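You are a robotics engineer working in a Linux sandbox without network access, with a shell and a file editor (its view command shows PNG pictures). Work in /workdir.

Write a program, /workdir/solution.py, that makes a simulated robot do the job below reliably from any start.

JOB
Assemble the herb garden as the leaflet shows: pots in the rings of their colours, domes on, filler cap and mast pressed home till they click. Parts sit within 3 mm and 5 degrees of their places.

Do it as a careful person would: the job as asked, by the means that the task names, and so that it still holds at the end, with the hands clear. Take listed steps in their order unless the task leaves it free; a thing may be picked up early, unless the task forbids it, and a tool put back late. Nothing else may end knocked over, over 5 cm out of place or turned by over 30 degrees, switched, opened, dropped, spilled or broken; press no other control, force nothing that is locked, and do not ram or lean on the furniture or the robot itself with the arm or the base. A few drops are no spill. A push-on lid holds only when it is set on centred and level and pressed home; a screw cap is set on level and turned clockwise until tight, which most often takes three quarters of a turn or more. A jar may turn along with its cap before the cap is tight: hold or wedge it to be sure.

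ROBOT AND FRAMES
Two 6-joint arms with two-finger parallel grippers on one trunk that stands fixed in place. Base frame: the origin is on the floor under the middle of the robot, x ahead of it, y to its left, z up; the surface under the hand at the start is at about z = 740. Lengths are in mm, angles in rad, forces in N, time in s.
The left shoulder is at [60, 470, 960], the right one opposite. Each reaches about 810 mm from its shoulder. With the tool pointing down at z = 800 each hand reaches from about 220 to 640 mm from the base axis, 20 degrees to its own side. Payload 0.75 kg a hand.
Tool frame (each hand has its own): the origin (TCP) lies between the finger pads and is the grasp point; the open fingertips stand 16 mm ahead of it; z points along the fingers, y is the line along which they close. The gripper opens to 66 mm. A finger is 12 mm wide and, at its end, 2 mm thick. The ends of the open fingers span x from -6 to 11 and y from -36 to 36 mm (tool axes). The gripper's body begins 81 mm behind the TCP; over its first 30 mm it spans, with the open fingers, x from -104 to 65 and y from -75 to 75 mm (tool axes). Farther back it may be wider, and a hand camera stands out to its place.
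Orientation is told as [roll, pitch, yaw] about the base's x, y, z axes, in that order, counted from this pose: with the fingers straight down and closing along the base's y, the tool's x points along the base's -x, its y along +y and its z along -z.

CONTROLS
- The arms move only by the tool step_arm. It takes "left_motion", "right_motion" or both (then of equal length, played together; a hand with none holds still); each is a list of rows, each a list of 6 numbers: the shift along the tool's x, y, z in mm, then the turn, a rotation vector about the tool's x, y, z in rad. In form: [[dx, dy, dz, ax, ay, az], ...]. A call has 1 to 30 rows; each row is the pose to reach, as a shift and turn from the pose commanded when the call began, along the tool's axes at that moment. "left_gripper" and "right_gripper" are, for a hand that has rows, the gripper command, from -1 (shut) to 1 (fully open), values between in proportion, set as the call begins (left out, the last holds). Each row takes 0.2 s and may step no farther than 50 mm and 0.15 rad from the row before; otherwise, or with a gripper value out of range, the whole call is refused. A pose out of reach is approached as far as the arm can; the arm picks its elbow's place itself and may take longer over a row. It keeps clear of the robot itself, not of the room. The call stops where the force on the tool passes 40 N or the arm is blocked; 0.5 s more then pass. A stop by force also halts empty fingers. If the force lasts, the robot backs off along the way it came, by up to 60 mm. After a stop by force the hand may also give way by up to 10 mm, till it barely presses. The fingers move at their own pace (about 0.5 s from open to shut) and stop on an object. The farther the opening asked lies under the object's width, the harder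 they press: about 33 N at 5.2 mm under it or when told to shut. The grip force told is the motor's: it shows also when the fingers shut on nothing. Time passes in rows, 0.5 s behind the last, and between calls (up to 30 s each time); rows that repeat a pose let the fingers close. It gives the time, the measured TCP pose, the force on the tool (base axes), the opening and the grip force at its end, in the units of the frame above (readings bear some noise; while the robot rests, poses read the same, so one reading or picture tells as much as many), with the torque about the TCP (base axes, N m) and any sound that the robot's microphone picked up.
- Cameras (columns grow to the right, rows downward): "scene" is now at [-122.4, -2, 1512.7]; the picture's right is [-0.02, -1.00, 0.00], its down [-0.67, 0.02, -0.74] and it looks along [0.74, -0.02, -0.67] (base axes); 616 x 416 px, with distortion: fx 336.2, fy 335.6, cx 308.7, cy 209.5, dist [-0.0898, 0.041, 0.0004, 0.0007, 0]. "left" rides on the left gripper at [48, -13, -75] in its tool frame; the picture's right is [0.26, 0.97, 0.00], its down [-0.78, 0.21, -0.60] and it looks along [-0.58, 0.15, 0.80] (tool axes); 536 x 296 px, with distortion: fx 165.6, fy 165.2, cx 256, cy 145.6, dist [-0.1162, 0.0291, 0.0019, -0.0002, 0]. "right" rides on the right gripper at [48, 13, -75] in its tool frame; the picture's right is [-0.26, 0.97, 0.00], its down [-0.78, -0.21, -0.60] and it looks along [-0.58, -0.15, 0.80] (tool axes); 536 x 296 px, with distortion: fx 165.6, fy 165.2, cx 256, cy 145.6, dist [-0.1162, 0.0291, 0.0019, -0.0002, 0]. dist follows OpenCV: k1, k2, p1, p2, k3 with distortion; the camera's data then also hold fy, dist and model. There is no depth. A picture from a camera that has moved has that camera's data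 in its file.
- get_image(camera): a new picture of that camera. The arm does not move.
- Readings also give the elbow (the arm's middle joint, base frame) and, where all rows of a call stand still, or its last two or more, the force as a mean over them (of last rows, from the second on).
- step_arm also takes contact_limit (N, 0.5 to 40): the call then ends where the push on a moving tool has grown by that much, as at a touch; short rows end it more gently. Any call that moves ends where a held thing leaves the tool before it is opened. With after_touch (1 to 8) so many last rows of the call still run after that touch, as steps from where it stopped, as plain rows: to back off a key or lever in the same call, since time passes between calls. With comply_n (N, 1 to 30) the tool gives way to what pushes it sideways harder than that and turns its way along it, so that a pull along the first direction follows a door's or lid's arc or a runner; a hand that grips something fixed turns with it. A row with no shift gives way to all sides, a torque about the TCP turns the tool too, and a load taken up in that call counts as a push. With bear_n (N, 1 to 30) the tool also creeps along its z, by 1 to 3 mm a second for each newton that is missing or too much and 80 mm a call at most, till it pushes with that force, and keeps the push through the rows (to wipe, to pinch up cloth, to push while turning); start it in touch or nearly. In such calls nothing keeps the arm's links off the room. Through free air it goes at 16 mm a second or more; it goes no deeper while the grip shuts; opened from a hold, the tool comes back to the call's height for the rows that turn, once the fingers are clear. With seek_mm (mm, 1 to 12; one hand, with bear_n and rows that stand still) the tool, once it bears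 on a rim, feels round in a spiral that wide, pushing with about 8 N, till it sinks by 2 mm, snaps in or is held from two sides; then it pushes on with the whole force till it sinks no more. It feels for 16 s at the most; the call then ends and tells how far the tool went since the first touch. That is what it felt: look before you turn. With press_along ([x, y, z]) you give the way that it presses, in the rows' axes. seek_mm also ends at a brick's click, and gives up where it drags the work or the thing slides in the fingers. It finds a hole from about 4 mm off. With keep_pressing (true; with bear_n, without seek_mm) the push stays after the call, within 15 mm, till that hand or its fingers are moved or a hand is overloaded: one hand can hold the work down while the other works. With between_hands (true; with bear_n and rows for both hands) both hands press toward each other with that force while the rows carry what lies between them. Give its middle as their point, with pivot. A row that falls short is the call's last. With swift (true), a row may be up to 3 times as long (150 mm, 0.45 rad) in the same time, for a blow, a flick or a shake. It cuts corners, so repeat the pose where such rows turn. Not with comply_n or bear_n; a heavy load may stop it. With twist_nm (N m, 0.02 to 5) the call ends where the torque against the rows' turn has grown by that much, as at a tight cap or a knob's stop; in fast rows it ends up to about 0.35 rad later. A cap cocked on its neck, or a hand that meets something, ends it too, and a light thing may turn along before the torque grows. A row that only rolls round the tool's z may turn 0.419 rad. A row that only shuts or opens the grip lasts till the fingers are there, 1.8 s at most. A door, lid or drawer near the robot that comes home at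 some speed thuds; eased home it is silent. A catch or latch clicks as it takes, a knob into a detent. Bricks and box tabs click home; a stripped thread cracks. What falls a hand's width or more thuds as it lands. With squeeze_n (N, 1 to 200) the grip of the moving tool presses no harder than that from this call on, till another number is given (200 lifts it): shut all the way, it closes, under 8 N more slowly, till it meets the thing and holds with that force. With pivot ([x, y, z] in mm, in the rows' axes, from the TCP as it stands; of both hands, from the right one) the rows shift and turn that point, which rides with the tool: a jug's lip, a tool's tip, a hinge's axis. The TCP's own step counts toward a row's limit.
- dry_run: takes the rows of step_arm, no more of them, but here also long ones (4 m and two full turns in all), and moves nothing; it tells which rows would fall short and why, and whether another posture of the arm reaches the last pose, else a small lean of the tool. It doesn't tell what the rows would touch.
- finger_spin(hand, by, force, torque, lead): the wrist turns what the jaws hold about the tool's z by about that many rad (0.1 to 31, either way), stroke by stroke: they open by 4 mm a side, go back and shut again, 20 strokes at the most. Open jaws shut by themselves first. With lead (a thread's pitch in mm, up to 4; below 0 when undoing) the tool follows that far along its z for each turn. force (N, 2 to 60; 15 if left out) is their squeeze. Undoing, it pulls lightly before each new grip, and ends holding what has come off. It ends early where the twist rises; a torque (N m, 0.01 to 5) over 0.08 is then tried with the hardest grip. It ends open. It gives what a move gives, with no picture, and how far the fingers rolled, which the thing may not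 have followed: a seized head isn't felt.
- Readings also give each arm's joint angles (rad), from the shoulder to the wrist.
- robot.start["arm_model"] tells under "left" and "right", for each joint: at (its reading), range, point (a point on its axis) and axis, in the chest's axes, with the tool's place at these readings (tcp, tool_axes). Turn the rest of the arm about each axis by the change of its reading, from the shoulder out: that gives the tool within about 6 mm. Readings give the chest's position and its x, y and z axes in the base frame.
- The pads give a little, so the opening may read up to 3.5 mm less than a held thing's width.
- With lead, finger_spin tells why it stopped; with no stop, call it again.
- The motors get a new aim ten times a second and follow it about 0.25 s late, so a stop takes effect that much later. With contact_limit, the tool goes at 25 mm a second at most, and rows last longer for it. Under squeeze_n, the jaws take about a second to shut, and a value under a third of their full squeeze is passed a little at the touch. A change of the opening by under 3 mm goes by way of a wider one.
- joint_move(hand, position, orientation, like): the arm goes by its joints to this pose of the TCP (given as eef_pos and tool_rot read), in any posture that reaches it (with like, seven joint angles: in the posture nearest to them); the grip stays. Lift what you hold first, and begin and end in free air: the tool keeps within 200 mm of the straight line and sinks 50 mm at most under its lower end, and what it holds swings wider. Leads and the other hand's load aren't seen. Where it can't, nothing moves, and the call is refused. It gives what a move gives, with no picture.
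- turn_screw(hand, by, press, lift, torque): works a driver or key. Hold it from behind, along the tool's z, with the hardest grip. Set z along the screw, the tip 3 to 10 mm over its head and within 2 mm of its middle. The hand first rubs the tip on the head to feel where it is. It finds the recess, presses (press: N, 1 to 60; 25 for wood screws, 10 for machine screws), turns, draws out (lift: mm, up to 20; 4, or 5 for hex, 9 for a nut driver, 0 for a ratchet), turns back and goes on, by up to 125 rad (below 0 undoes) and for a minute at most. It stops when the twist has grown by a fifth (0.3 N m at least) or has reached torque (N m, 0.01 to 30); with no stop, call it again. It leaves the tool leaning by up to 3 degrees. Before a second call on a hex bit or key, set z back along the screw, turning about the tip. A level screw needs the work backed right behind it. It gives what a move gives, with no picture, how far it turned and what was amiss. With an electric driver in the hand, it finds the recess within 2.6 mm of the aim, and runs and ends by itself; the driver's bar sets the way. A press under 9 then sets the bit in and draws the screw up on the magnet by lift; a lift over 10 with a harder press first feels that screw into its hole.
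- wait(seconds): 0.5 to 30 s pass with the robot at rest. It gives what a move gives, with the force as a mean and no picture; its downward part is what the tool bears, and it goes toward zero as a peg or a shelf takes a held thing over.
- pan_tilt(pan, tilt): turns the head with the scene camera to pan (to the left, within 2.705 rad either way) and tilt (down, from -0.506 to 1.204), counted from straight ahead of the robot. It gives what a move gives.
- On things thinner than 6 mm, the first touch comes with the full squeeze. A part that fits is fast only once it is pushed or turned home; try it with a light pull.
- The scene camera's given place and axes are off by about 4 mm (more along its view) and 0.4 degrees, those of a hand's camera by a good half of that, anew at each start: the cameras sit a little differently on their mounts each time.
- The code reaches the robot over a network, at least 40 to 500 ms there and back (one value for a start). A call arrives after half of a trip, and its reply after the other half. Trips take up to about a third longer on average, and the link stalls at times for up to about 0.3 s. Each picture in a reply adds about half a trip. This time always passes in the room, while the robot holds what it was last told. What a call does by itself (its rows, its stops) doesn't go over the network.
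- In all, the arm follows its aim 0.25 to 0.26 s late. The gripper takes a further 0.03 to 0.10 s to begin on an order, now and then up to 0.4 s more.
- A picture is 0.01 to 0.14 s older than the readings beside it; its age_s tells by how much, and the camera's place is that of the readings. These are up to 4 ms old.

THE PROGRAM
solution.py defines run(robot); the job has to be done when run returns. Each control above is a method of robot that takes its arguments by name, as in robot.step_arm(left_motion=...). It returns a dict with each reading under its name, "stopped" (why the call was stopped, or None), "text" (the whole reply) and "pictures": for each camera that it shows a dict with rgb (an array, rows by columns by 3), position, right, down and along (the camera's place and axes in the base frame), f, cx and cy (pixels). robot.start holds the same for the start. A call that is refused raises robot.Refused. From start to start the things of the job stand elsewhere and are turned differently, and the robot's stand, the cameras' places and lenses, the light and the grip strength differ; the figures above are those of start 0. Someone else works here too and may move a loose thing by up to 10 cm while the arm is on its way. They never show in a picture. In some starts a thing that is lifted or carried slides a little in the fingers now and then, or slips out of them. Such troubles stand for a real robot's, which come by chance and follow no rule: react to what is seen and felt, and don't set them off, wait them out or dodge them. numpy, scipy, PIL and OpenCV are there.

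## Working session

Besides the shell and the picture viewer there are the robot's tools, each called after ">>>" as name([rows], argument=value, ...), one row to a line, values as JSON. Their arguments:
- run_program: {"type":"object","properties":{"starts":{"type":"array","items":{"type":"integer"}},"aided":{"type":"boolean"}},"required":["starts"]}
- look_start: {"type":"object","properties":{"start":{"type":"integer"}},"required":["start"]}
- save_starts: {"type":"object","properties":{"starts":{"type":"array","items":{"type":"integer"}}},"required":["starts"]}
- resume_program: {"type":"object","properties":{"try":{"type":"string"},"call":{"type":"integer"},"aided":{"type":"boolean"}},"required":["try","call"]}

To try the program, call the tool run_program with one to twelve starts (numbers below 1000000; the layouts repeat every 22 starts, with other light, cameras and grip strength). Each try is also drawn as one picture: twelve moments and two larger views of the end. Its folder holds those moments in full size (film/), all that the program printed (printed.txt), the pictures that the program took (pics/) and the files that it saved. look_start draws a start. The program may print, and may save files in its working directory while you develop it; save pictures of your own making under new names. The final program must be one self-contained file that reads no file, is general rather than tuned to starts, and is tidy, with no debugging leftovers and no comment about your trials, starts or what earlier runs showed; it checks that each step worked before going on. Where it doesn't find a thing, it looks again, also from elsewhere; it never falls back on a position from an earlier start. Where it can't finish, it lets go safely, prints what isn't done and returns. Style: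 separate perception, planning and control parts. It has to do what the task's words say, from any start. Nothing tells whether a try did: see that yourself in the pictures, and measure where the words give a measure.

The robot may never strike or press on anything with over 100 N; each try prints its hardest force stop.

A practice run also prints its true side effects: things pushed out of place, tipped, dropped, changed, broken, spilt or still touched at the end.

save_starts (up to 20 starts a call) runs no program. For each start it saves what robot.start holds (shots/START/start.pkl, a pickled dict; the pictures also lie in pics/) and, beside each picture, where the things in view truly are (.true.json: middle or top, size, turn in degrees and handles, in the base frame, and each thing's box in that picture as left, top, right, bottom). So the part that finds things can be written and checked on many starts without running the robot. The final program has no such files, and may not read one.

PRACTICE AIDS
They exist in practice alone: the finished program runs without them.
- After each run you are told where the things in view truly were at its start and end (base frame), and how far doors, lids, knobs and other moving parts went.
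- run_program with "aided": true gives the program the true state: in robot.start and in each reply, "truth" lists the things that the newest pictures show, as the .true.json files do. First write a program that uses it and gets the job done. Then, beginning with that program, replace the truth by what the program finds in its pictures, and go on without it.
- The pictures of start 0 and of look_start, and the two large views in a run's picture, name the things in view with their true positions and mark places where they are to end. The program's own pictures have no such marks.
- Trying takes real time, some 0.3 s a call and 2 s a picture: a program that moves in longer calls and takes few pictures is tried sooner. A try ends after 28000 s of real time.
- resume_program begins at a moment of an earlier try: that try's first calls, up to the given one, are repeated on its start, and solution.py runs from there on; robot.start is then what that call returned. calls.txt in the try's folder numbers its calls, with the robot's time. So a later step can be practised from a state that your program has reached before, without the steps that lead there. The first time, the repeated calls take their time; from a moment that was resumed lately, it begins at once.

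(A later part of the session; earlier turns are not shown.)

```bash
cd /workdir/src; cat m_*.py n_*.py
```

```text
# ======================================================================
# Control
# ======================================================================

class Setback(Exception):
    """A step did not go as planned."""


SETBACKS = (Setback, np.linalg.LinAlgError)


class Link:
    """Calls the robot's controls, hands the readings to the arms, and keeps the last sound that a catch made."""

    def __init__(self, robot):
        self.robot, self.start = robot, robot.start
        self.arms, self.catch = [], None

    def __call__(self, control, **arguments):
        try:
            reply = getattr(self.robot, control)(**arguments)
        except self.robot.Refused as refusal:
            raise Setback(f"{control} was refused: {refusal}") from None
        for sound in re.findall("snap|click|pop", str(reply.get("heard"))):
            self.catch = "open" if sound == "pop" else "shut"
        for arm in self.arms:
            if arm.side + "_eef_pos" in reply:
                arm.note(reply)
        return reply


class Arm:
    """Moves one tool to true poses, making up for the joints' offsets, play and softness."""

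    STIFFNESS = np.array([170.0, 280.0, 280.0, 85.0, 250.0, 12.0])
    TOUCH = 13.0

    def __init__(self, link, side):
        self.link, self.side = link, side
        self.home = leaning(SHOULDER[side] + (280, 0, 70), 0, 0)
        self.offsets = np.zeros(6)
        self.trim = np.zeros((2, 6))
        self.going = np.zeros(6)
        self.strain = np.zeros(6)
        self.cargo, self.held = None, None
        link.arms.append(self)
        self.note(link.start)
        self.command = self.read
        self.camera = HandCamera(link.start["pictures"][side], self.read, self.opening)

    @property
    def q(self):
        return self.read_q + self.offsets

    @property
    def tool(self):
        return chain(self.side, self.q)[0]

    def note(self, reply):
        side = self.side
        self.opening = reply[side + "_opening"]
        self.in_touch = norm(reply[side + "_contact_force"]) > self.TOUCH
        self.read_q = np.delete(reply[side + "_joint angles"], 2)
        turn = Rotation.from_euler("xyz", reply[side + "_tool_rot"]).as_matrix()
        self.note_pose(pose(reply[side + "_eef_pos"], turn @ FINGERS_DOWN))

    def note_pose(self, read):
        """Refine the coarse joint readings by the finer reading of the tool's pose."""
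        scale = np.array([1, 1, 1, 200, 200, 200.0])
        jacobian = arm_jacobian(self.side, self.read_q) * scale[:, None]
        miss = twist_between(chain(self.side, self.read_q)[0], read) * scale
        self.read_q = self.read_q + np.linalg.solve(jacobian.T @ jacobian + 100 * np.eye(6), jacobian.T @ miss)
        self.read = read

    def look(self):
        picture = self.link("get_image", camera=self.side)["pictures"][self.side]
        self.note_pose(self.camera.read_tool(picture))
        return self.camera.view(picture, self.tool, self.opening)

    def lead(self, q, going):
        """How far each joint's aim must lie ahead of it while it goes down (-1) or up (1)."""
        torque = gravity_torque(self.side, q)
        middle = np.array([0, -5, -6, 0, 0, 0]) - torque * (0, 2.9, 0, 10, 8, 10)
        play = np.array([2.5, 12 + 1.1 * torque[1], 7.3, 2.5, 3, 3])
        return (middle + going * play) / 1000 + self.trim.mean(0) + going * (self.trim[1] - self.trim[0]) / 2

    def rows(self, path, forces):
        """The poses to command so that the joints follow the path and the tool pushes with the forces."""
        aims, before = [], self.q + self.strain
        for q, force in zip(path, np.broadcast_to(forces, (len(path), 3))):
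            self.strain = arm_jacobian(self.side, q)[:3].T @ force / 1000 / self.STIFFNESS
            aim = q + self.strain
            self.going = np.clip(self.going + (aim - before) / 0.0008, -1, 1)
            aims.append(chain(self.side, aim - self.offsets + self.lead(q, self.going))[0])
            before = aim
        return aims

    def run(self, path, forces=0.0, rest=1, opening=None):
        fingers = {} if opening is None else {self.side + "_gripper": opening / 33 - 1}
        play({self: self.rows(path, forces)}, rest, **fingers)

    def learn(self, wanted):
        """Adjust the leads by what the last free move fell short of the wanted joint angles."""
        if self.in_touch:
            return
        short = np.clip(wanted - self.q, -0.03, 0.03)
        share = np.array([1 - self.going, 1 + self.going]) / 2
        self.trim += short * (0.3 + 0.7 * share) * (0.4, 0.7, 0.5, 0.15, 0.2, 0.15)

    def miss(self, goal):
        twist = twist_between(self.tool, goal)
        return norm(twist[:3]) + 60 * norm(twist[3:])

    def way_through(self, goals, step):
        poses = [T for a, b in zip([self.tool] + goals, goals) for T in straight(a, b, step)]
        path = follow(self.side, self.q, poses, 0.0)
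        if path is None:
            raise Setback(f"the {self.side} arm cannot reach there")
        return path

    def glide(self, *goals, step=25.0):
        """Go straight through the goals, which may lie in touch with something."""
        self.run(self.way_through(list(goals), step))

    def steer(self, *goals, step):
        """Go straight through goals in free air."""
        path = self.way_through(list(goals), step)
        self.run(path)
        self.learn(path[-1])

    def press(self, depth, newtons):
        """Go straight down, push, and ease off to a light touch that cannot pull on the work."""
        path = self.way_through([lifted(self.tool, -depth)], 2.0)
        way = self.rows(path, -Z)
        push = self.rows(path[-1:] * 6, -np.outer(np.linspace(2, newtons, 6), Z))
        play({self: way + push + push[-1:] * 3 + push[-2::-2]})
        self.strain = np.zeros(6)

    def grip(self, opening, **options):
        options[self.side + "_gripper"] = float(np.clip(opening / 33 - 1, -1, 1))
        play({self: [self.command]}, 2, **options)

    def release(self):
        self.grip(self.opening + 12)
        self.glide(drawn_in(self.side, backed(self.tool, 45), REACH), step=12)

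    def park(self):
        self.link("joint_move", hand=self.side, position=self.home[:3, 3].tolist(), orientation=[0, 0, 0])
        self.command = self.home


def play(aims, rest=1, **options):
    """Send each arm through its poses; all lists are equally long."""
    arms = list(aims)
    frames, before = [], [arm.command for arm in arms]
    for frame in zip(*aims.values()):
        twists = [twist_between(a, b) for a, b in zip(before, frame)]
        count = 1 + int(max(max(norm(t[:3]) / 45, norm(t[3:]) / 0.14) for t in twists))
        frames += [[nudged(a, t * (k + 1) / count) for a, t in zip(before, twists)] for k in range(count)]
        before = frame
    frames += [before] * rest
    for first in range(0, len(frames), 30):
        chunk = frames[first:first + 30]
        for k, arm in enumerate(arms):
            local = [inv(arm.command) @ frame[k] for frame in chunk]
            options[arm.side + "_motion"] = [np.r_[T[:3, 3], rotvec(T[:3, :3])].tolist() for T in local]
        reply = arms[0].link("step_arm", **options)
        cut_short = reply["stopped"] or "out of reach" in reply["text"]
        for arm, last in zip(arms, chunk[-1]):
            arm.command = arm.read if cut_short else last
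        if cut_short:
            raise Setback(reply["stopped"] or "a pose was out of reach")


class Body:
    """Both arms and the head, with what they know of the table."""

    HEAD_POSES = ((0.0, 0.8), (-0.2, 0.7), (0.2, 0.9))

    def __init__(self, robot):
        self.link = Link(robot)
        self.arms = {side: Arm(self.link, side) for side in SHOULDER}
        self.layout = Layout()
        self.head, self.head_mount = None, np.eye(4)

    def other(self, arm):
        return self.arms["left" if arm.side == "right" else "right"]

    def hands(self, *without):
        """The hands and their loads as posed shapes."""
        arms = [arm for arm in self.arms.values() if arm not in without]
        return ([(hand_shape(arm.opening), arm.tool) for arm in arms]
                + [(SHAPES[arm.cargo], arm.tool @ arm.held) for arm in arms if arm.cargo])

    def room(self, arm, *without):
        other = self.other(arm)
        return Room(self.layout.things(*without) + self.hands(arm), arm_balls(other.side, other.q, other.opening))

    def travel(self, arm, goal, opening=None):
        cargo = apply(arm.held, SHAPES[arm.cargo].hull_points()) if arm.cargo else None
        path = goal is not None and route(arm.side, arm.q, goal, self.room(arm), max(arm.opening, opening or 0), cargo)
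        if not path:
            raise Setback(f"no clear way for the {arm.side} arm")
        arm.run(path, opening=opening)
        arm.learn(path[-1])

    def face(self, arm, target, distance, turn, lean):
        """Bring an empty hand's camera to a view of the target; turn and lean are in degrees."""
        self.travel(arm, best_viewpoint(arm.side, target, distance, turn * DEG, lean * DEG, self.room(arm)), 66)

    def go_home(self, arm):
        """Clear the scene camera's view; a held part stays upright."""
        if arm.cargo:
            turn = rot(-Z * bearing(arm.side, arm.tool[:3, 3]))
            self.travel(arm, pose(arm.home[:3, 3] + (90, 0, -40), turn @ arm.tool[:3, :3]))
        elif norm((arm.tool - arm.home)[:3, 3]) > 40:
            self.travel(arm, arm.home, opening=66)

    def scene(self, head=HEAD_POSES[0]):
        if head != self.head:
            self.link("pan_tilt", pan=head[0], tilt=head[1])
            self.head = head
        picture = self.link("get_image", camera="scene")["pictures"]["scene"]
        return View(picture, View.camera_of(picture) @ self.head_mount)

    # ---- finding the things

    def other_views(self, by_hand):
        """Pictures of the table from more and more places, each with the hands that it may show."""
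        for head in self.HEAD_POSES[1:2 if by_hand else 3]:
            yield self.scene(head), self.hands()
        for side, sign in (("right", -1), ("left", 1)) if by_hand else ():
            arm = self.arms[side]
            for x, y, turn in ((600, 330, 0), (420, 300, -25 * sign), (520, 60, 0)) if arm.cargo is None else ():
                try:
                    self.face(arm, np.array([x, sign * y, TABLE_Z]), 330, turn, 20)
                except Setback:
                    continue
                yield arm.look(), self.hands(arm)
            self.go_home(arm)

    def survey(self, suspects=(), by_hand=True):
        """Check that the things on the table are where they were; look for the others and for the suspects."""
        layout, view = self.layout, self.scene()
        held = [arm.cargo for arm in self.arms.values()]
        on_table = [name for name in layout.where if layout.on_table(name) and name != "leaflet"]
        sought = [name for name in on_table if name in suspects or seems_moved(layout, view, self.hands(), name)]
        sought += [name for name in SHAPES if name not in [*layout.where, *held]]
        for name in set(sought) - {"trough"}:
            layout.where.pop(name, None)
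        lost, views = sought, itertools.chain([(view, self.hands())], self.other_views(by_hand))
        while lost and (seen := next(views, None)):
            lost = search(layout, *seen, lost)
        for name in layout.handled.intersection(sought, layout.where):
            self.inspect(name)
        for arm in self.arms.values():
            if arm.cargo is None:
                self.go_home(arm)
        if "trough" in lost and ("trough" not in on_table or seems_moved(layout, self.scene(), self.hands(), "trough")):
            raise Setback("the trough is not found")

    def inspect(self, name):
        """Take a close look at how a part lies that may have fallen."""
        arm = self.arms[PARTS[name].hand]
        if arm.cargo is None:
            self.face(arm, SHAPES[name].middle(self.layout.where[name]), 220, 0, 25)
            search(self.layout, arm.look(), self.hands(arm), [name])

    def calibrate(self):
        """Find the joints' offsets and the head camera's error from views of the trough."""
        first = self.layout.where["trough"]
        calibration, middle = Calibration(first), apply(first, (0, 0, 50))
        for arm in self.arms.values():
            for turn, lean, spin in ((0, 25, 0), (-25, 35, -35), (25, 35, 35), (10, 15, -40), (-10, 15, 40)):
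                arm.offsets = calibration.offsets(arm.side)
                heading = bearing(arm.side, middle) + turn * DEG
                self.travel(arm, viewpoint(arm.side, middle, 240, heading, lean * DEG, spin * DEG))
                view = arm.look()
                fit = self.layout.fit(view, "trough", calibration.expected(arm.side, arm.read_q))
                if fit.support > 0.62:
                    calibration.add(arm.side, arm.read_q, view.tool, fit)
            self.go_home(arm)
        for side, arm in self.arms.items():
            arm.offsets = calibration.offsets(side)
        view = self.scene()
        again = self.layout.fit(view, "trough", Fit(first, slack_of(3, 0.1, 0.1, 1)))
        if again.support < 0.5 or norm((again.T - first)[:3, 3]) > 4:
            raise Setback("the trough has been moved")
        if any(sum(seen[0] == side for seen in calibration.sightings) < 3 for side in self.arms):
            raise Setback("the hands' cameras do not make out the trough")
        correction = calibration.trough() @ inv(levelled(again.T, TABLE_Z))
        self.head_mount = self.head_mount @ inv(view.camera) @ correction @ view.camera
        self.layout.where = {name: correction @ T for name, T in self.layout.where.items()}

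    # ---- a held part

    def check_hold(self, arm):
        """Find the held part again; gives how it has moved in the tool frame."""
        view, loose = arm.look(), slip_slack(arm.tool, arm.held)
        sliding = Fit(view.tool, loose).loosened(np.r_[0, 0, 10, 0, 0, 0][:, None]).slack
        found = self.layout.track(view, arm.cargo, Fit(arm.tool @ arm.held), 0.4 * loose, sliding)
        before, arm.held = arm.held, arm.held if found is None else inv(arm.tool) @ found[0].T
        return arm.held @ inv(before)


PUSHES = (12, 12, 15, 15, 20, 25)


class Fitting:
    """Sets a held part on its seat, steering by the camera of this hand or of the other one."""

    UNSURE = slack_of(2.5, 2.0, 1.5, 1.5)
    DRIFT = slack_of(0.3, 0.6, 0.25, 0.25)

    def __init__(self, body, arm):
        self.body, self.layout, self.arm = body, body.layout, arm
        self.name, self.part = arm.cargo, PARTS[arm.cargo]
        self.eye = body.other(arm) if self.part.watch else arm
        self.posts = itertools.cycle(self.part.watch[1:] if self.part.watch else ())
        self.seat, self.held, self.slack = self.layout.seat(self.name), arm.held, self.UNSURE
        self.poise = 4.0 if self.part.clicks else 1.0 if self.part.loose else 0.0

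    def offset(self):
        """The part's pose, counted from its seat."""
        return inv(self.seat) @ self.arm.tool @ self.held

    def height(self):
        return self.offset()[2, 3]

    def stray(self, aim=(0, 0)):
        return norm(self.offset()[:2, 3] - aim)

    def tool_for(self, offset):
        return self.seat @ offset @ inv(self.held)

    def measure(self, touched=False):
        arm, part, watched = self.arm, self.part, self.eye is not self.arm
        if watched and touched:
            self.follow_slip()
        view, loose = self.eye.look(), slip_slack(arm.tool, self.held)
        hand = [(hand_shape(arm.opening), arm.tool)] if watched else []
        base = self.layout.sight(view, part.base, 3.0, hand + [(part.shape, arm.tool @ self.held)])
        if base is None:
            raise Setback(f"the {part.base} is not where it was")
        offset = self.offset()
        anchor = Fit(arm.tool @ self.held)
        if watched:
            anchor = base.carrying(part.seat @ offset, view.sight_slack(anchor.T[:3, 3]))
        slack = Fit(anchor.T, self.slack).loosened(0.4 * loose if touched else self.DRIFT).slack
        found = self.layout.track(view, self.name, anchor, slack, loose, hand)
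        if found is None:
            raise Setback(f"the {self.name} is not seen in the hand")
        fit, anchored = found
        self.slack, self.held = fit.slack, inv(arm.tool) @ fit.T
        self.seat = anchored @ inv(offset) if watched else base.T @ part.seat
        if not watched or tilt_of(inv(arm.held) @ self.held) > 6 * DEG:
            arm.held = self.held

    def measure_anew(self):
        """Measure from the watching hand's next viewpoint."""
        self.body.face(self.eye, apply(self.layout.seat(self.name), self.part.watch[0]), 200, *next(self.posts))
        self.measure()

    def follow_slip(self):
        """Let the holding hand's own camera tell whether the part has slid."""
        slip = self.body.check_hold(self.arm)
        if norm(apply(slip, PINCH) - PINCH) + 50 * norm(rotvec(slip[:3, :3])) > 4:
            self.held, self.slack = slip @ self.held, self.UNSURE

    def take_bearings(self):
        if self.part.watch:
            self.measure_anew()
            self.measure_anew()
            self.follow_slip()
        else:
            self.measure()

    def line_up(self, aim):
        """Come down in steps until the part hangs straight over the aim (x and y from its seat)."""
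        for step, clear in enumerate((10, 4, 4, 4, 4, 4, 4, 4, 4, 4)):
            goal = self.tool_for(pose((*aim, self.part.entry + clear)))
            self.arm.steer(*([] if self.part.loose else [lifted(goal, 5)]), goal, step=8)
            self.measure()
            allowed = (1.4 if self.part.loose else 0.8) + 0.1 * step
            if self.height() < self.part.entry + 8 and self.stray(aim) < allowed:
                if self.part.watch and not self.part.corner:
                    self.measure_anew()
                if self.stray(aim) < allowed + 0.2:
                    return
        if self.stray(aim) > 3:
            raise Setback(f"the {self.name} does not line up with its seat")

    def tuck_in(self):
        """Dip one corner into the hole, push it against the walls, and level the part there."""
        x, y, lip = self.part.corner
        rise = min(10.0, abs(y) / 5)
        depth, push = 2 + 0.4 * rise, 2 if self.part.loose else 3

        def tipped(height, outward, share):
            corner = np.array([x + outward * np.sign(x), y + outward * np.sign(y), lip + height])
            return self.tool_for(pose(corner, rot(share * rise / 2 * np.array([-1 / y, 1 / x, 0]))) @ pose((-x, -y, 0)))

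        self.arm.glide(tipped(3, -2.2, 1), tipped(-depth, -2.2, 1), tipped(-depth, push, 1),
                       tipped(-depth - 3, push, 0), tipped(self.poise - lip, 0, 0), step=2.5)

    def insert(self, aim):
        """Lower the part into its seat; tells whether it went in."""
        part = self.part
        if part.corner:
            self.tuck_in()
        else:
            if part.watch:
                self.arm.glide(self.tool_for(pose((*aim, part.entry - 11))), step=3)
                self.measure(touched=True)
                if self.height() > part.entry - 4.5:
                    return False
            self.arm.glide(self.tool_for(pose(Z * self.poise)), step=5)
        self.measure(touched=True)
        return self.height() < max(self.poise + 3.5, part.clicks * part.entry / 2)

    def centre(self):
        """Even out the play that a loose part has in its seat."""
        for _ in range(6):
            if not self.part.loose or (self.stray() < 0.9 and self.height() < self.poise + 2):
                break
            self.arm.steer(self.tool_for(pose(Z * self.poise)), step=8)
            self.measure()

    def press_home(self):
        for newtons in PUSHES:
            self.arm.press(max(self.height(), 0), newtons)
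            if self.arm.link.catch == "shut":
                return
            self.measure(touched=True)
            self.centre()
        raise Setback(f"the {self.name} does not click")

    def seat_part(self):
        """Where the part does not go in, try again, also a little to each side."""
        self.take_bearings()
        for aim in ((0, 0), (0, 0), (0, 0), (1.2, 0), (0, 1.2), (-1.2, 0), (0, -1.2)):
            self.line_up(aim)
            if self.insert(aim):
                self.centre()
                return self.press_home() if self.part.clicks else None
            self.arm.glide(lifted(self.arm.tool, max(self.part.entry + 7 - self.height(), 4)), step=5)
        raise Setback(f"the {self.name} does not go in")
```

```bash
cd /workdir/src; cat p_*.py z_*.py; cd ../dev; cat res.sh build.sh lg.sh cfg.py devlib.py
```

```text
class Job:
    """The steps of the assembly, each tried anew after a setback."""

    ATTEMPTS = 6

    def __init__(self, robot):
        self.body = Body(robot)
        self.link, self.arms, self.layout = self.body.link, self.body.arms, self.body.layout

    # ---- taking a part

    def close_in(self, arm, name, grip):
        """Bring the open fingers round a thing, steering by the hand's camera; gives its pose."""
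        opening = min(grip_width(SHAPES[name], grip) + 24, 66)
        self.body.travel(arm, backed(self.layout.where[name] @ grip, 70), opening=opening)
        doubt = 7.0
        for distance in (22, 0, 0, 0, 0):
            fit = self.layout.sight(arm.look(), name, doubt)
            if fit is None or not fit.count:
                raise Setback(f"the {name} is not where it was")
            self.layout.correct(name, fit.T)
            goal, doubt = backed(fit.T @ grip, distance), 1.5
            if arm.miss(goal) < 2.2 or arm.in_touch:
                break
            arm.steer(goal, step=15)
        if arm.in_touch:
            arm.glide(lifted(arm.tool, 2))
        return fit.T

    def read_holder(self, arm):
        """The mast's own faces do not show how it is turned; its holder does."""
        self.body.face(arm, apply(self.layout.where["holder"], 20 * Z), 220, 0, 25)
        fit = self.layout.sight(arm.look(), "holder", 15)
        if fit is None:
            raise Setback("the mast's holder is not where it was")
        self.layout.correct("holder", fit.T)
        self.layout.put("mast", lifted(self.layout.where["holder"], 8))

    def take(self, name):
        """Grip the part and lift it; tells whether it can be fitted from that grip."""
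        part, arm, where = PARTS[name], self.arms[PARTS[name].hand], self.layout.where
        if name not in where:
            raise Setback(f"the {name} is not found")
        if name == "mast" and "holder" in where and norm((where[name] - lifted(where["holder"], 8))[:3, 3]) < 20:
            self.read_holder(arm)
        seat, room = self.layout.seat(name), self.body.room(arm, name)
        cost, grip = best_grip(part, where[name], seat, room)
        if cost == np.inf:
            grip = Regrasp(part, seat, room).next_grip(where[name])
        if grip is None:
            raise Setback(f"no way to hold the {name}")
        lies = self.close_in(arm, name, grip)
        held = squared(inv(arm.tool) @ lies, grip)
        self.layout.handled.add(name)
        arm.grip(0)
        if abs(arm.opening + 0.5 - grip_width(part.shape, grip)) > 5:
            raise Setback(f"the fingers did not close on the {name}")
        del where[name]
        arm.cargo, arm.held = name, held
        if part.clicks:
            self.link.catch = "open"
        arm.glide(lifted(arm.tool, 45), step=10)
        self.body.check_hold(arm)
        sunk = part.shape.lowest(lies) + 45 - part.shape.lowest(arm.tool @ arm.held)
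        if sunk > 8:
            arm.glide(lifted(arm.tool, sunk), step=10)
        return cost < np.inf

    def put_down(self, arm):
        """Set the held part on a clear spot of the table, where it is best taken anew."""
        self.body.check_hold(arm)
        name, plan = arm.cargo, Regrasp(PARTS[arm.cargo], self.layout.seat(arm.cargo), self.body.room(arm))
        place, tool = plan.next_place(arm.held)
        if tool is None:
            raise Setback(f"no room to put the {name} down")
        self.body.travel(arm, lifted(tool, 25))
        arm.steer(lifted(tool, 6), step=8)
        arm.glide(lifted(tool, -3), step=3)
        self.let_go(arm)
        self.layout.put(name, place)

    def take_to_fit(self, name):
        for _ in range(REGRASPS + 1):
            if self.take(name):
                return
            self.put_down(self.arms[PARTS[name].hand])
        raise Setback(f"no good grip on the {name}")

    # ---- fitting a part

    def carry_over(self, arm):
        """Bring the held part above its seat; a big one stops higher up first, in case it has slid."""
        part, seat = PARTS[arm.cargo], self.layout.seat(arm.cargo)
        arm.held = arm.held @ inv(best_turn(part, seat, arm.held, self.body.room(arm))[1])
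        above = lifted(seat, part.entry + HOVER)
        if part.watch:
            self.body.travel(arm, drawn_in(arm.side, lifted(above, 25) @ inv(arm.held), REACH - 10))
            self.body.check_hold(arm)
        self.body.travel(arm, above @ inv(arm.held))

    def clicked(self, name):
        return PARTS[name].clicks and self.link.catch == "shut"

    def let_go(self, arm):
        """Leave the held part where it is; one that has clicked home is fitted."""
        name, arm.cargo = arm.cargo, None
        self.layout.where[name] = arm.tool @ arm.held
        if self.clicked(name):
            self.layout.where[name] = self.layout.seat(name)
            self.layout.fitted.append(name)
        arm.release()

    def seen_offset(self, name, eye):
        """How a part that should be on its seat lies there, or None where it is not seen."""
        part, view, hand = PARTS[name], eye.look(), self.body.hands(eye)
        base = self.layout.sight(view, part.base, 3.0, hand)
        found = base and self.layout.track(view, name, base.carrying(part.seat, 0.2 * self.layout.PLAY),
                                           slack_of(1.5, 1.5, 1.5, 1.5), slack_of(4, 4, 6, 4), hand)
        return inv(found[1]) @ found[0].T if found and found[0].support > 0.55 else None

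    def check_seated(self, name, eye, turns=(None, -25, 25)):
        """Whether a view shows the part in its place; the turn None is the view from where the eye is."""
        seat = self.layout.where[name] = self.layout.seat(name)
        for turn in turns:
            if turn:
                self.body.face(eye, apply(seat, 20 * Z), 190, turn, 30)
            offset = self.seen_offset(name, eye)
            if offset is not None and norm(offset[:3, 3]) < 3.5 and tilt_of(offset) < 4 * DEG:
                self.layout.fitted.append(name)
                return True
        if offset is None:
            del self.layout.where[name]
        else:
            self.layout.where[name] = seat @ offset
        return False

    def fit_part(self, name):
        arm = self.arms[PARTS[name].hand]
        if arm.cargo is None:
            if name in self.layout.handled and not self.layout.on_table(name) and self.check_seated(name, arm, (-25, 25)):
                return
            self.take_to_fit(name)
        self.carry_over(arm)
        fitting = Fitting(self.body, arm)
        fitting.seat_part()
        self.let_go(arm)
        if name not in self.layout.fitted and not self.check_seated(name, fitting.eye):
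            raise Setback(f"the {name} does not sit right")

    def press_again(self):
        """Shut the catch that has sprung open, which is the one shut last."""
        name = [name for name in self.layout.fitted if name in PRESS_GRIPS][-1]
        part, arm = PARTS[name], self.arms[PARTS[name].hand]
        lies, room = self.layout.where[name], self.body.room(arm, name, "mast")
        cost, grip = easiest([turn @ grip for grip in PRESS_GRIPS[name] for turn in part.turns[::2]],
                             lambda g: taking_effort(arm.side, lies @ g, room, grip_width(part.shape, g) + 12))
        if cost == np.inf:
            raise Setback(f"no way to hold the {name}")
        self.close_in(arm, name, grip)
        arm.grip(0)
        for newtons in PUSHES:
            if self.link.catch == "open":
                arm.press(0, newtons)
        arm.release()
        if self.link.catch == "open":
            raise Setback(f"no click under the {name}")

    # ---- the trough

    def draw_trough_near(self):
        """Draw the trough to where both arms reach all of it."""
        start = self.layout.where["trough"]
        goal = best_trough_place(start, self.layout.things("trough", *self.layout.fitted))
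        if goal is start:
            return
        grips = {}
        for arm, sign in zip(self.arms.values(), (-1, 1)):
            room = self.body.room(arm, "trough")
            options = [grip for y in (-25, -40, -10) for grip in grips_at((133.5 * sign, y, 61), (15, 25, 35, 45), np.pi / 2)]
            grips[arm] = easiest(options, lambda g: sum(taking_effort(arm.side, T @ g, room, 34) for T in (start, goal)))[1]
            self.close_in(arm, "trough", grips[arm])
        for arm in grips:
            arm.grip(0)
        start = self.layout.where["trough"]
        way = straight(start, goal, 8)
        pull = 8 * unit((goal - start)[:3, 3])
        holds = {arm: inv(start) @ arm.tool for arm in grips}
        paths = {arm: follow(arm.side, arm.q, [T @ hold for T in way], 0.0) for arm, hold in holds.items()}
        if None in paths.values():
            raise Setback("the arms cannot draw the trough that way")
        play({arm: arm.rows(path, pull) for arm, path in paths.items()})
        play({arm: arm.rows([arm.q], 0 * pull) for arm in grips})
        ends = [arm.tool @ inv(hold) for arm, hold in holds.items()]
        self.layout.put("trough", levelled(sum(ends) / 2, TABLE_Z))
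        for arm in grips:
            arm.grip(30)
        for arm in grips:
            arm.glide(backed(arm.tool, 70), step=15)
        fit = self.layout.sight(arm.look(), "trough", 5)
        if fit is None:
            raise Setback("the trough did not follow the hands")
        self.layout.correct("trough", fit.T)

    # ---- setbacks

    def back_off(self, arm):
        """Take a hand out of touch, with what it still holds."""
        if arm.cargo and arm.opening < grip_width(SHAPES[arm.cargo], inv(arm.held)) / 2:
            arm.cargo = None
        if norm((arm.tool - arm.home)[:3, 3]) < 40:
            return
        if arm.cargo is None:
            arm.release()
        elif self.clicked(arm.cargo):
            self.let_go(arm)
        else:
            self.body.check_hold(arm)
            arm.glide(drawn_in(arm.side, lifted(arm.tool, PARTS[arm.cargo].entry + 10), REACH), step=8)

    def renew_grip(self, arm, anyway):
        """Put a held part down if it cannot be fitted as it is held, or anyway."""
        if arm.cargo is None:
            return
        if anyway or best_turn(PARTS[arm.cargo], self.layout.seat(arm.cargo), arm.held, self.body.room(arm))[0] == np.inf:
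            self.put_down(arm)

    def recover(self, regrip):
        """Take both hands out of the way after a setback; with regrip, empty them too."""
        moves = (lambda arm: self.link("wait", seconds=0.5), self.back_off,
                 lambda arm: self.renew_grip(arm, regrip), self.body.go_home)
        for move, arm in itertools.product(moves, self.arms.values()):
            try:
                move(arm)
            except SETBACKS as setback:
                print(f"While backing off: {setback}")

    def attempt(self, title, step):
        """Try a step until it works; tells whether it did."""
        for attempt in range(1, self.ATTEMPTS + 1):
            try:
                self.body.survey(("trough", "holder", title) if attempt > 1 else (), title != "calibration")
                step()
                for arm in self.arms.values():
                    self.body.go_home(arm)
                return True
            except SETBACKS as setback:
                print(f"{title}, attempt {attempt}: {setback}")
                self.recover(regrip=attempt in (3, self.ATTEMPTS))
                if title in self.layout.fitted:
                    return True
        return False

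    def secure(self):
        return self.link.catch != "open" or self.attempt("pressing home", self.press_again)

    def steps(self):
        steps = [(name, lambda name=name: self.fit_part(name)) for name in PARTS]
        steps.insert(1, ("drawing the trough near", self.draw_trough_near))
        return [("calibration", self.body.calibrate)] + steps

    def assemble(self):
        for arm in self.arms.values():
            arm.park()
        if all(self.attempt(*step) and self.secure() for step in self.steps()):
            return print("The herb garden is assembled.")
        undone = [name for name in PARTS if name not in self.layout.fitted]
        print("Not done:", ", ".join(undone + ["a catch is open"] * (self.link.catch == "open")))


def run(robot):
    Job(robot).assemble()
#!/bin/bash
# res.sh [RUNDIR step [nsteps]] : builds the dev solution, with resume if given
cd /workdir/dev
if [ -n "$1" ]; then echo "RESUME = ('$1', '$2', ${3:-99})" > cfg.py; grep "== $2:" ../runs/$1/log.txt; else echo "RESUME = None" > cfg.py; fi
./build.sh devlib.py cfg.py
#!/bin/bash
# build.sh [dev files...] -> solution.py
cd /workdir; cat src/[a-z]_*.py > solution.py
for f in "$@"; do cat dev/$f >> solution.py; done
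python -m py_compile solution.py && wc -l solution.py
#!/bin/bash
# lg.sh run start [from-pattern] [lines]
f=/workdir/runs/$(printf %03d $1)_start$2/log.txt
if [ -n "$3" ]; then grep -A${4:-15} -- "$3" $f | cut -c1-210; else cut -c1-210 $f; fi
RESUME = None


# ---- development aids ----
import pickle, time, traceback, sys
np.set_printoptions(precision=2, suppress=True, linewidth=200)
VIEWS, CALLS, TAG = [], [], ['']
say = print
LOG = []
def print(*a, **k): LOG.append(' '.join(' '.join(str(x) for x in a).split()))
class Logged:
    def __init__(s, r): s.r = r; s.start = r.start; s.Refused = r.Refused
    def __getattr__(s, name):
        def call(**k):
            o = getattr(s.r, name)(**k)
            CALLS.append(dict(name=name, args=k, tag=TAG[0], out={a: b for a, b in o.items() if a != 'pictures'}))
            if name == 'get_image' and k['camera'] == 'scene':
                VIEWS.append(dict(hand='scene', pic=o['pictures']['scene'], tag=TAG[0], truth=o.get('truth'), call=len(CALLS)))
            if name == 'get_image': s.last_image = o
            if name not in ('get_image',):
                ex = [l for l in o['text'].split('\n') if l.strip() and not l.startswith(('left_', 'right_', 'chest', 'head', 'time_s', 'truth', 'left joints', 'right joints'))]
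                if ex or o.get('stopped'): print('   [%d %s]' % (CALL0[0] + len(CALLS), name), str(ex)[:200])
            return o
        return call
_look = Arm.look
def look(self):
    v = _look(self); o = self.link.robot.last_image
    VIEWS.append(dict(hand=self.side, pic=o['pictures'][self.side], tool=v.tool, read_q=self.read_q.copy(), mount=self.camera.mount, opening=self.opening, tag=TAG[0], truth=o.get('truth'), call=len(CALLS)))
    return v
Arm.look = look
def dump(extra=None):
    open('log.txt', 'w').write('\n'.join(LOG) + '\n')
    pickle.dump(dict(views=VIEWS, calls=CALLS, extra=extra), open('log.pkl', 'wb'))
NAMES = {'herb trough': 'trough', 'pot deck': 'deck', 'grow lamp': 'lamp', 'lamp mast': 'mast', 'mast holder': 'holder', 'float gauge': 'float', 'filler cap': 'cap', 'basil pot': 'green pot', 'thyme pot': 'yellow pot', 'sage pot': 'purple pot', 'seedling dome': 'dome'}
def truth_poses(truth):
    out = {}; k = 0
    for t in truth:
        n = NAMES.get(t['name'])
        if n is None: continue
        if n == 'dome': n = list(RING_XY)[k] + ' dome'; k += 1
        T = upright(t['centre'][0], t['centre'][1], t['foot_top_z'][0], t['yaw'] * DEG)
        out[n] = T @ pose((0, {'trough': -18.5, 'lamp': 39.5}.get(n, 0), 0))
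    return out
def deg(t): return np.r_[t[:3], t[3:] / DEG]

def wrap_print(cls, name, fn):
    old = getattr(cls, name)
    def new(self, *a, **k):
        r = old(self, *a, **k); fn(self, r, *a, **k); return r
    setattr(cls, name, new)
FITS = []
wrap_print(Arm, 'note', lambda self, r, reply: setattr(self, 'reply', reply))
_locate = locate
def locate(views, shape, prior):
    f = _locate(views, shape, prior); n = [k for k, s in SHAPES.items() if s is shape]
    if n and VIEWS:
        VIEWS[-1].setdefault('fits', []).append((n[0], f.T, f.support, f.count, prior.T)); FITS.append('%s %.2f/%d' % (n[0], f.support, f.count))
    return f
def fits():
    s = ' | '.join(FITS); FITS.clear(); return s
def _m(self, r, **k):
    rel = self.offset(); arm = self.arm
    print('  v%d off' % (len(VIEWS) - 1), rel[:3, 3], 'rot', np.array([rel[0, 2], rel[1, 2], wrap(yaw_of(rel), 2 * np.pi / len(self.part.turns))]) / DEG, 'F', arm.reply[arm.side + '_contact_force'], fits(), true_offset(arm.link.robot.last_image.get('truth'), self.name))
def true_offset(truth, name):
    if not truth: return ''
    key = 'seedling dome' if 'dome' in name else [k for k, v in NAMES.items() if v == name][0]
    W = truth_poses(truth); ts = [t for t in truth if t['name'] == key]
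    if 'trough' not in W or not ts: return ''
    S = W['trough']; chainl = []; n = name
    while n != 'trough': chainl.append(n); n = PARTS[n].base
    for n in chainl[::-1]: S = S @ PARTS[n].seat
    if name == 'lamp': S = S @ pose((0, -39.5, 0))
    t = min(ts, key=lambda t: norm(t['centre'] - S[:3, 3]))
    return 'TRUE %s tilt %s' % (apply(inv(S), t['centre']) - Z * t['size'][2] / 2, t['tilt'])
wrap_print(Fitting, 'measure', _m)
wrap_print(Job, 'close_in', lambda self, r, arm, name, grip: print('  v%d close_in' % (len(VIEWS) - 1), name, deg(twist_between(r @ grip, arm.tool)), 'lean %.0f' % (np.arccos(-arm.tool[2, 2]) / DEG), fits()))
wrap_print(Body, 'check_hold', lambda self, r, arm: print('  v%d holds' % (len(VIEWS) - 1), arm.cargo, 'opening', arm.opening, 'tilt %.1f' % (tilt_of(arm.tool @ arm.held) / DEG), 'slip', apply(r, PINCH) - PINCH, '%.1f' % (norm(rotvec(r[:3, :3])) / DEG), fits()))
wrap_print(Body, 'calibrate', lambda self, r: print('cal', [a.offsets / DEG for a in self.arms.values()], fits()[-250:], errors(self)))
wrap_print(Job, 'seen_offset', lambda self, r, name, eye: print('  v%d seated' % (len(VIEWS) - 1), None if r is None else deg(twist_between(np.eye(4), r)), fits()))
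def errors(body):
    t = body.link.robot.last_image.get('truth')
    if not t: return ''
    W = truth_poses(t); out = []
    for n, T in body.layout.where.items():
        if n in W and n not in body.layout.fitted:
            R = min((W[m] for m in W if 'dome' in m), key=lambda R: norm(T - R)) if 'dome' in n else W[n]
            out.append('%s %.0f' % (n, norm((T - R)[:2, 3])))
    return ', '.join(out)
_search = search
def search(layout, view, screens, names):
    r = _search(layout, view, screens, names); fits(); print('  v%d search' % (len(VIEWS) - 1), names if len(names) < 10 else 'all', 'missing', r); return r
def _t(T): return '(%.0f %.0f %.0f) tilt %.0f' % (*T[:3, 3], tilt_of(T) / DEG)
def _truth(job, name):
    key = 'seedling dome' if 'dome' in name else [k for k, v in NAMES.items() if v == name][0]
    return [(t['centre'], t['tilt']) for t in job.link.robot.last_image.get('truth') or [] if t['name'] == key]
wrap_print(Body, 'inspect', lambda self, r, name: print('  inspected', name, SHAPES[name].middle(self.layout.where[name]), _t(self.layout.where[name]), 'TRUE', _truth(self, name)))
wrap_print(Job, 'put_down', lambda self, r, arm: print('  put down', [(n, _t(T)) for n, T in self.layout.where.items() if n in self.layout.handled and n not in self.layout.fitted], 'lean %.0f' % (np.arccos(-arm.tool[2, 2]) / DEG)))
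def report(job):
    t = job.link.robot.get_image(camera='scene').get('truth')
    return {n: true_offset(t, n) for n in job.layout.fitted} if t else {}
CALL0 = [0]
def save_state(job, key):
    d = dict(layout=job.layout.__dict__, arms={s: {k: v for k, v in a.__dict__.items() if k not in ('link', 'camera', 'reply')} for s, a in job.arms.items()},
             cams={s: {k: v for k, v in a.camera.__dict__.items() if k != 'masks'} for s, a in job.arms.items()}, call=CALL0[0] + len(CALLS),
             body={k: v for k, v in job.body.__dict__.items() if k not in ('link', 'arms', 'layout')})
    open('state_%s.pkl' % key.replace(' ', '_'), 'wb').write(pickle.dumps(d)); print('== %s: call %d, t=%.0f' % (key, d['call'], max([0] + [c['out'].get('time_s', 0) for c in CALLS[-6:]])))
def load_state(robot, path):
    d = pickle.load(open(path, 'rb')); job = Job.__new__(Job); body = job.body = Body.__new__(Body); body.head = Body.HEAD_POSES[0]; body.head_mount = np.eye(4); body.__dict__.update(d.get('body', {}))
    job.link = body.link = Link(robot); job.layout = body.layout = Layout(); job.layout.__dict__.update(d['layout']); job.arms = body.arms = {}; CALL0[0] = d['call']
    for s in d['arms']:
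        a = job.arms[s] = Arm.__new__(Arm); a.__dict__.update(d['arms'][s]); a.link = job.link; job.link.arms.append(a); a.camera = HandCamera.__new__(HandCamera); a.camera.__dict__.update(d['cams'][s]); a.camera.masks = {}; a.reply = {}
    return job
JOB = [None]; COUNT = {}
_attempt, _survey, _recover = Job.attempt, Body.survey, Job.recover
def attempt(self, title, step):
    JOB[0] = self; TAG[0] = title.split(' the')[0]; return _attempt(self, title, step)
def survey(self, *a, **k):
    n = COUNT[TAG[0]] = COUNT.get(TAG[0], -1) + 1; save_state(JOB[0], TAG[0] + str(n or '')); _survey(self, *a, **k); fits()
def recover(self, regrip):
    say(LOG[-1][:150]); print('SETBACK', fits()); _recover(self, regrip)
Job.attempt, Body.survey, Job.recover = attempt, survey, recover
def run(robot):
    robot = Logged(robot); t0 = time.time()
    try:
        if RESUME:
            job = load_state(robot, '/workdir/runs/%s/state_%s.pkl' % (RESUME[0], RESUME[1].replace(' ', '_'))); steps = job.steps()
            if 'HOOK' in globals(): HOOK(job)
            steps = steps[[RESUME[1].startswith(t.split(' the')[0]) for t, _ in steps].index(True):][:RESUME[2] if len(RESUME) > 2 else 99]
            say('done' if job.secure() and all(job.attempt(*s) and job.secure() for s in steps) else 'FAILED')
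        else:
            job = Job(robot); job.assemble(); say(LOG[-1])
        print(report(job))
    except Exception: print(traceback.format_exc()); say('CRASH', traceback.format_exc()[-200:])
    print('real %.0f s' % (time.time() - t0)); dump()
```

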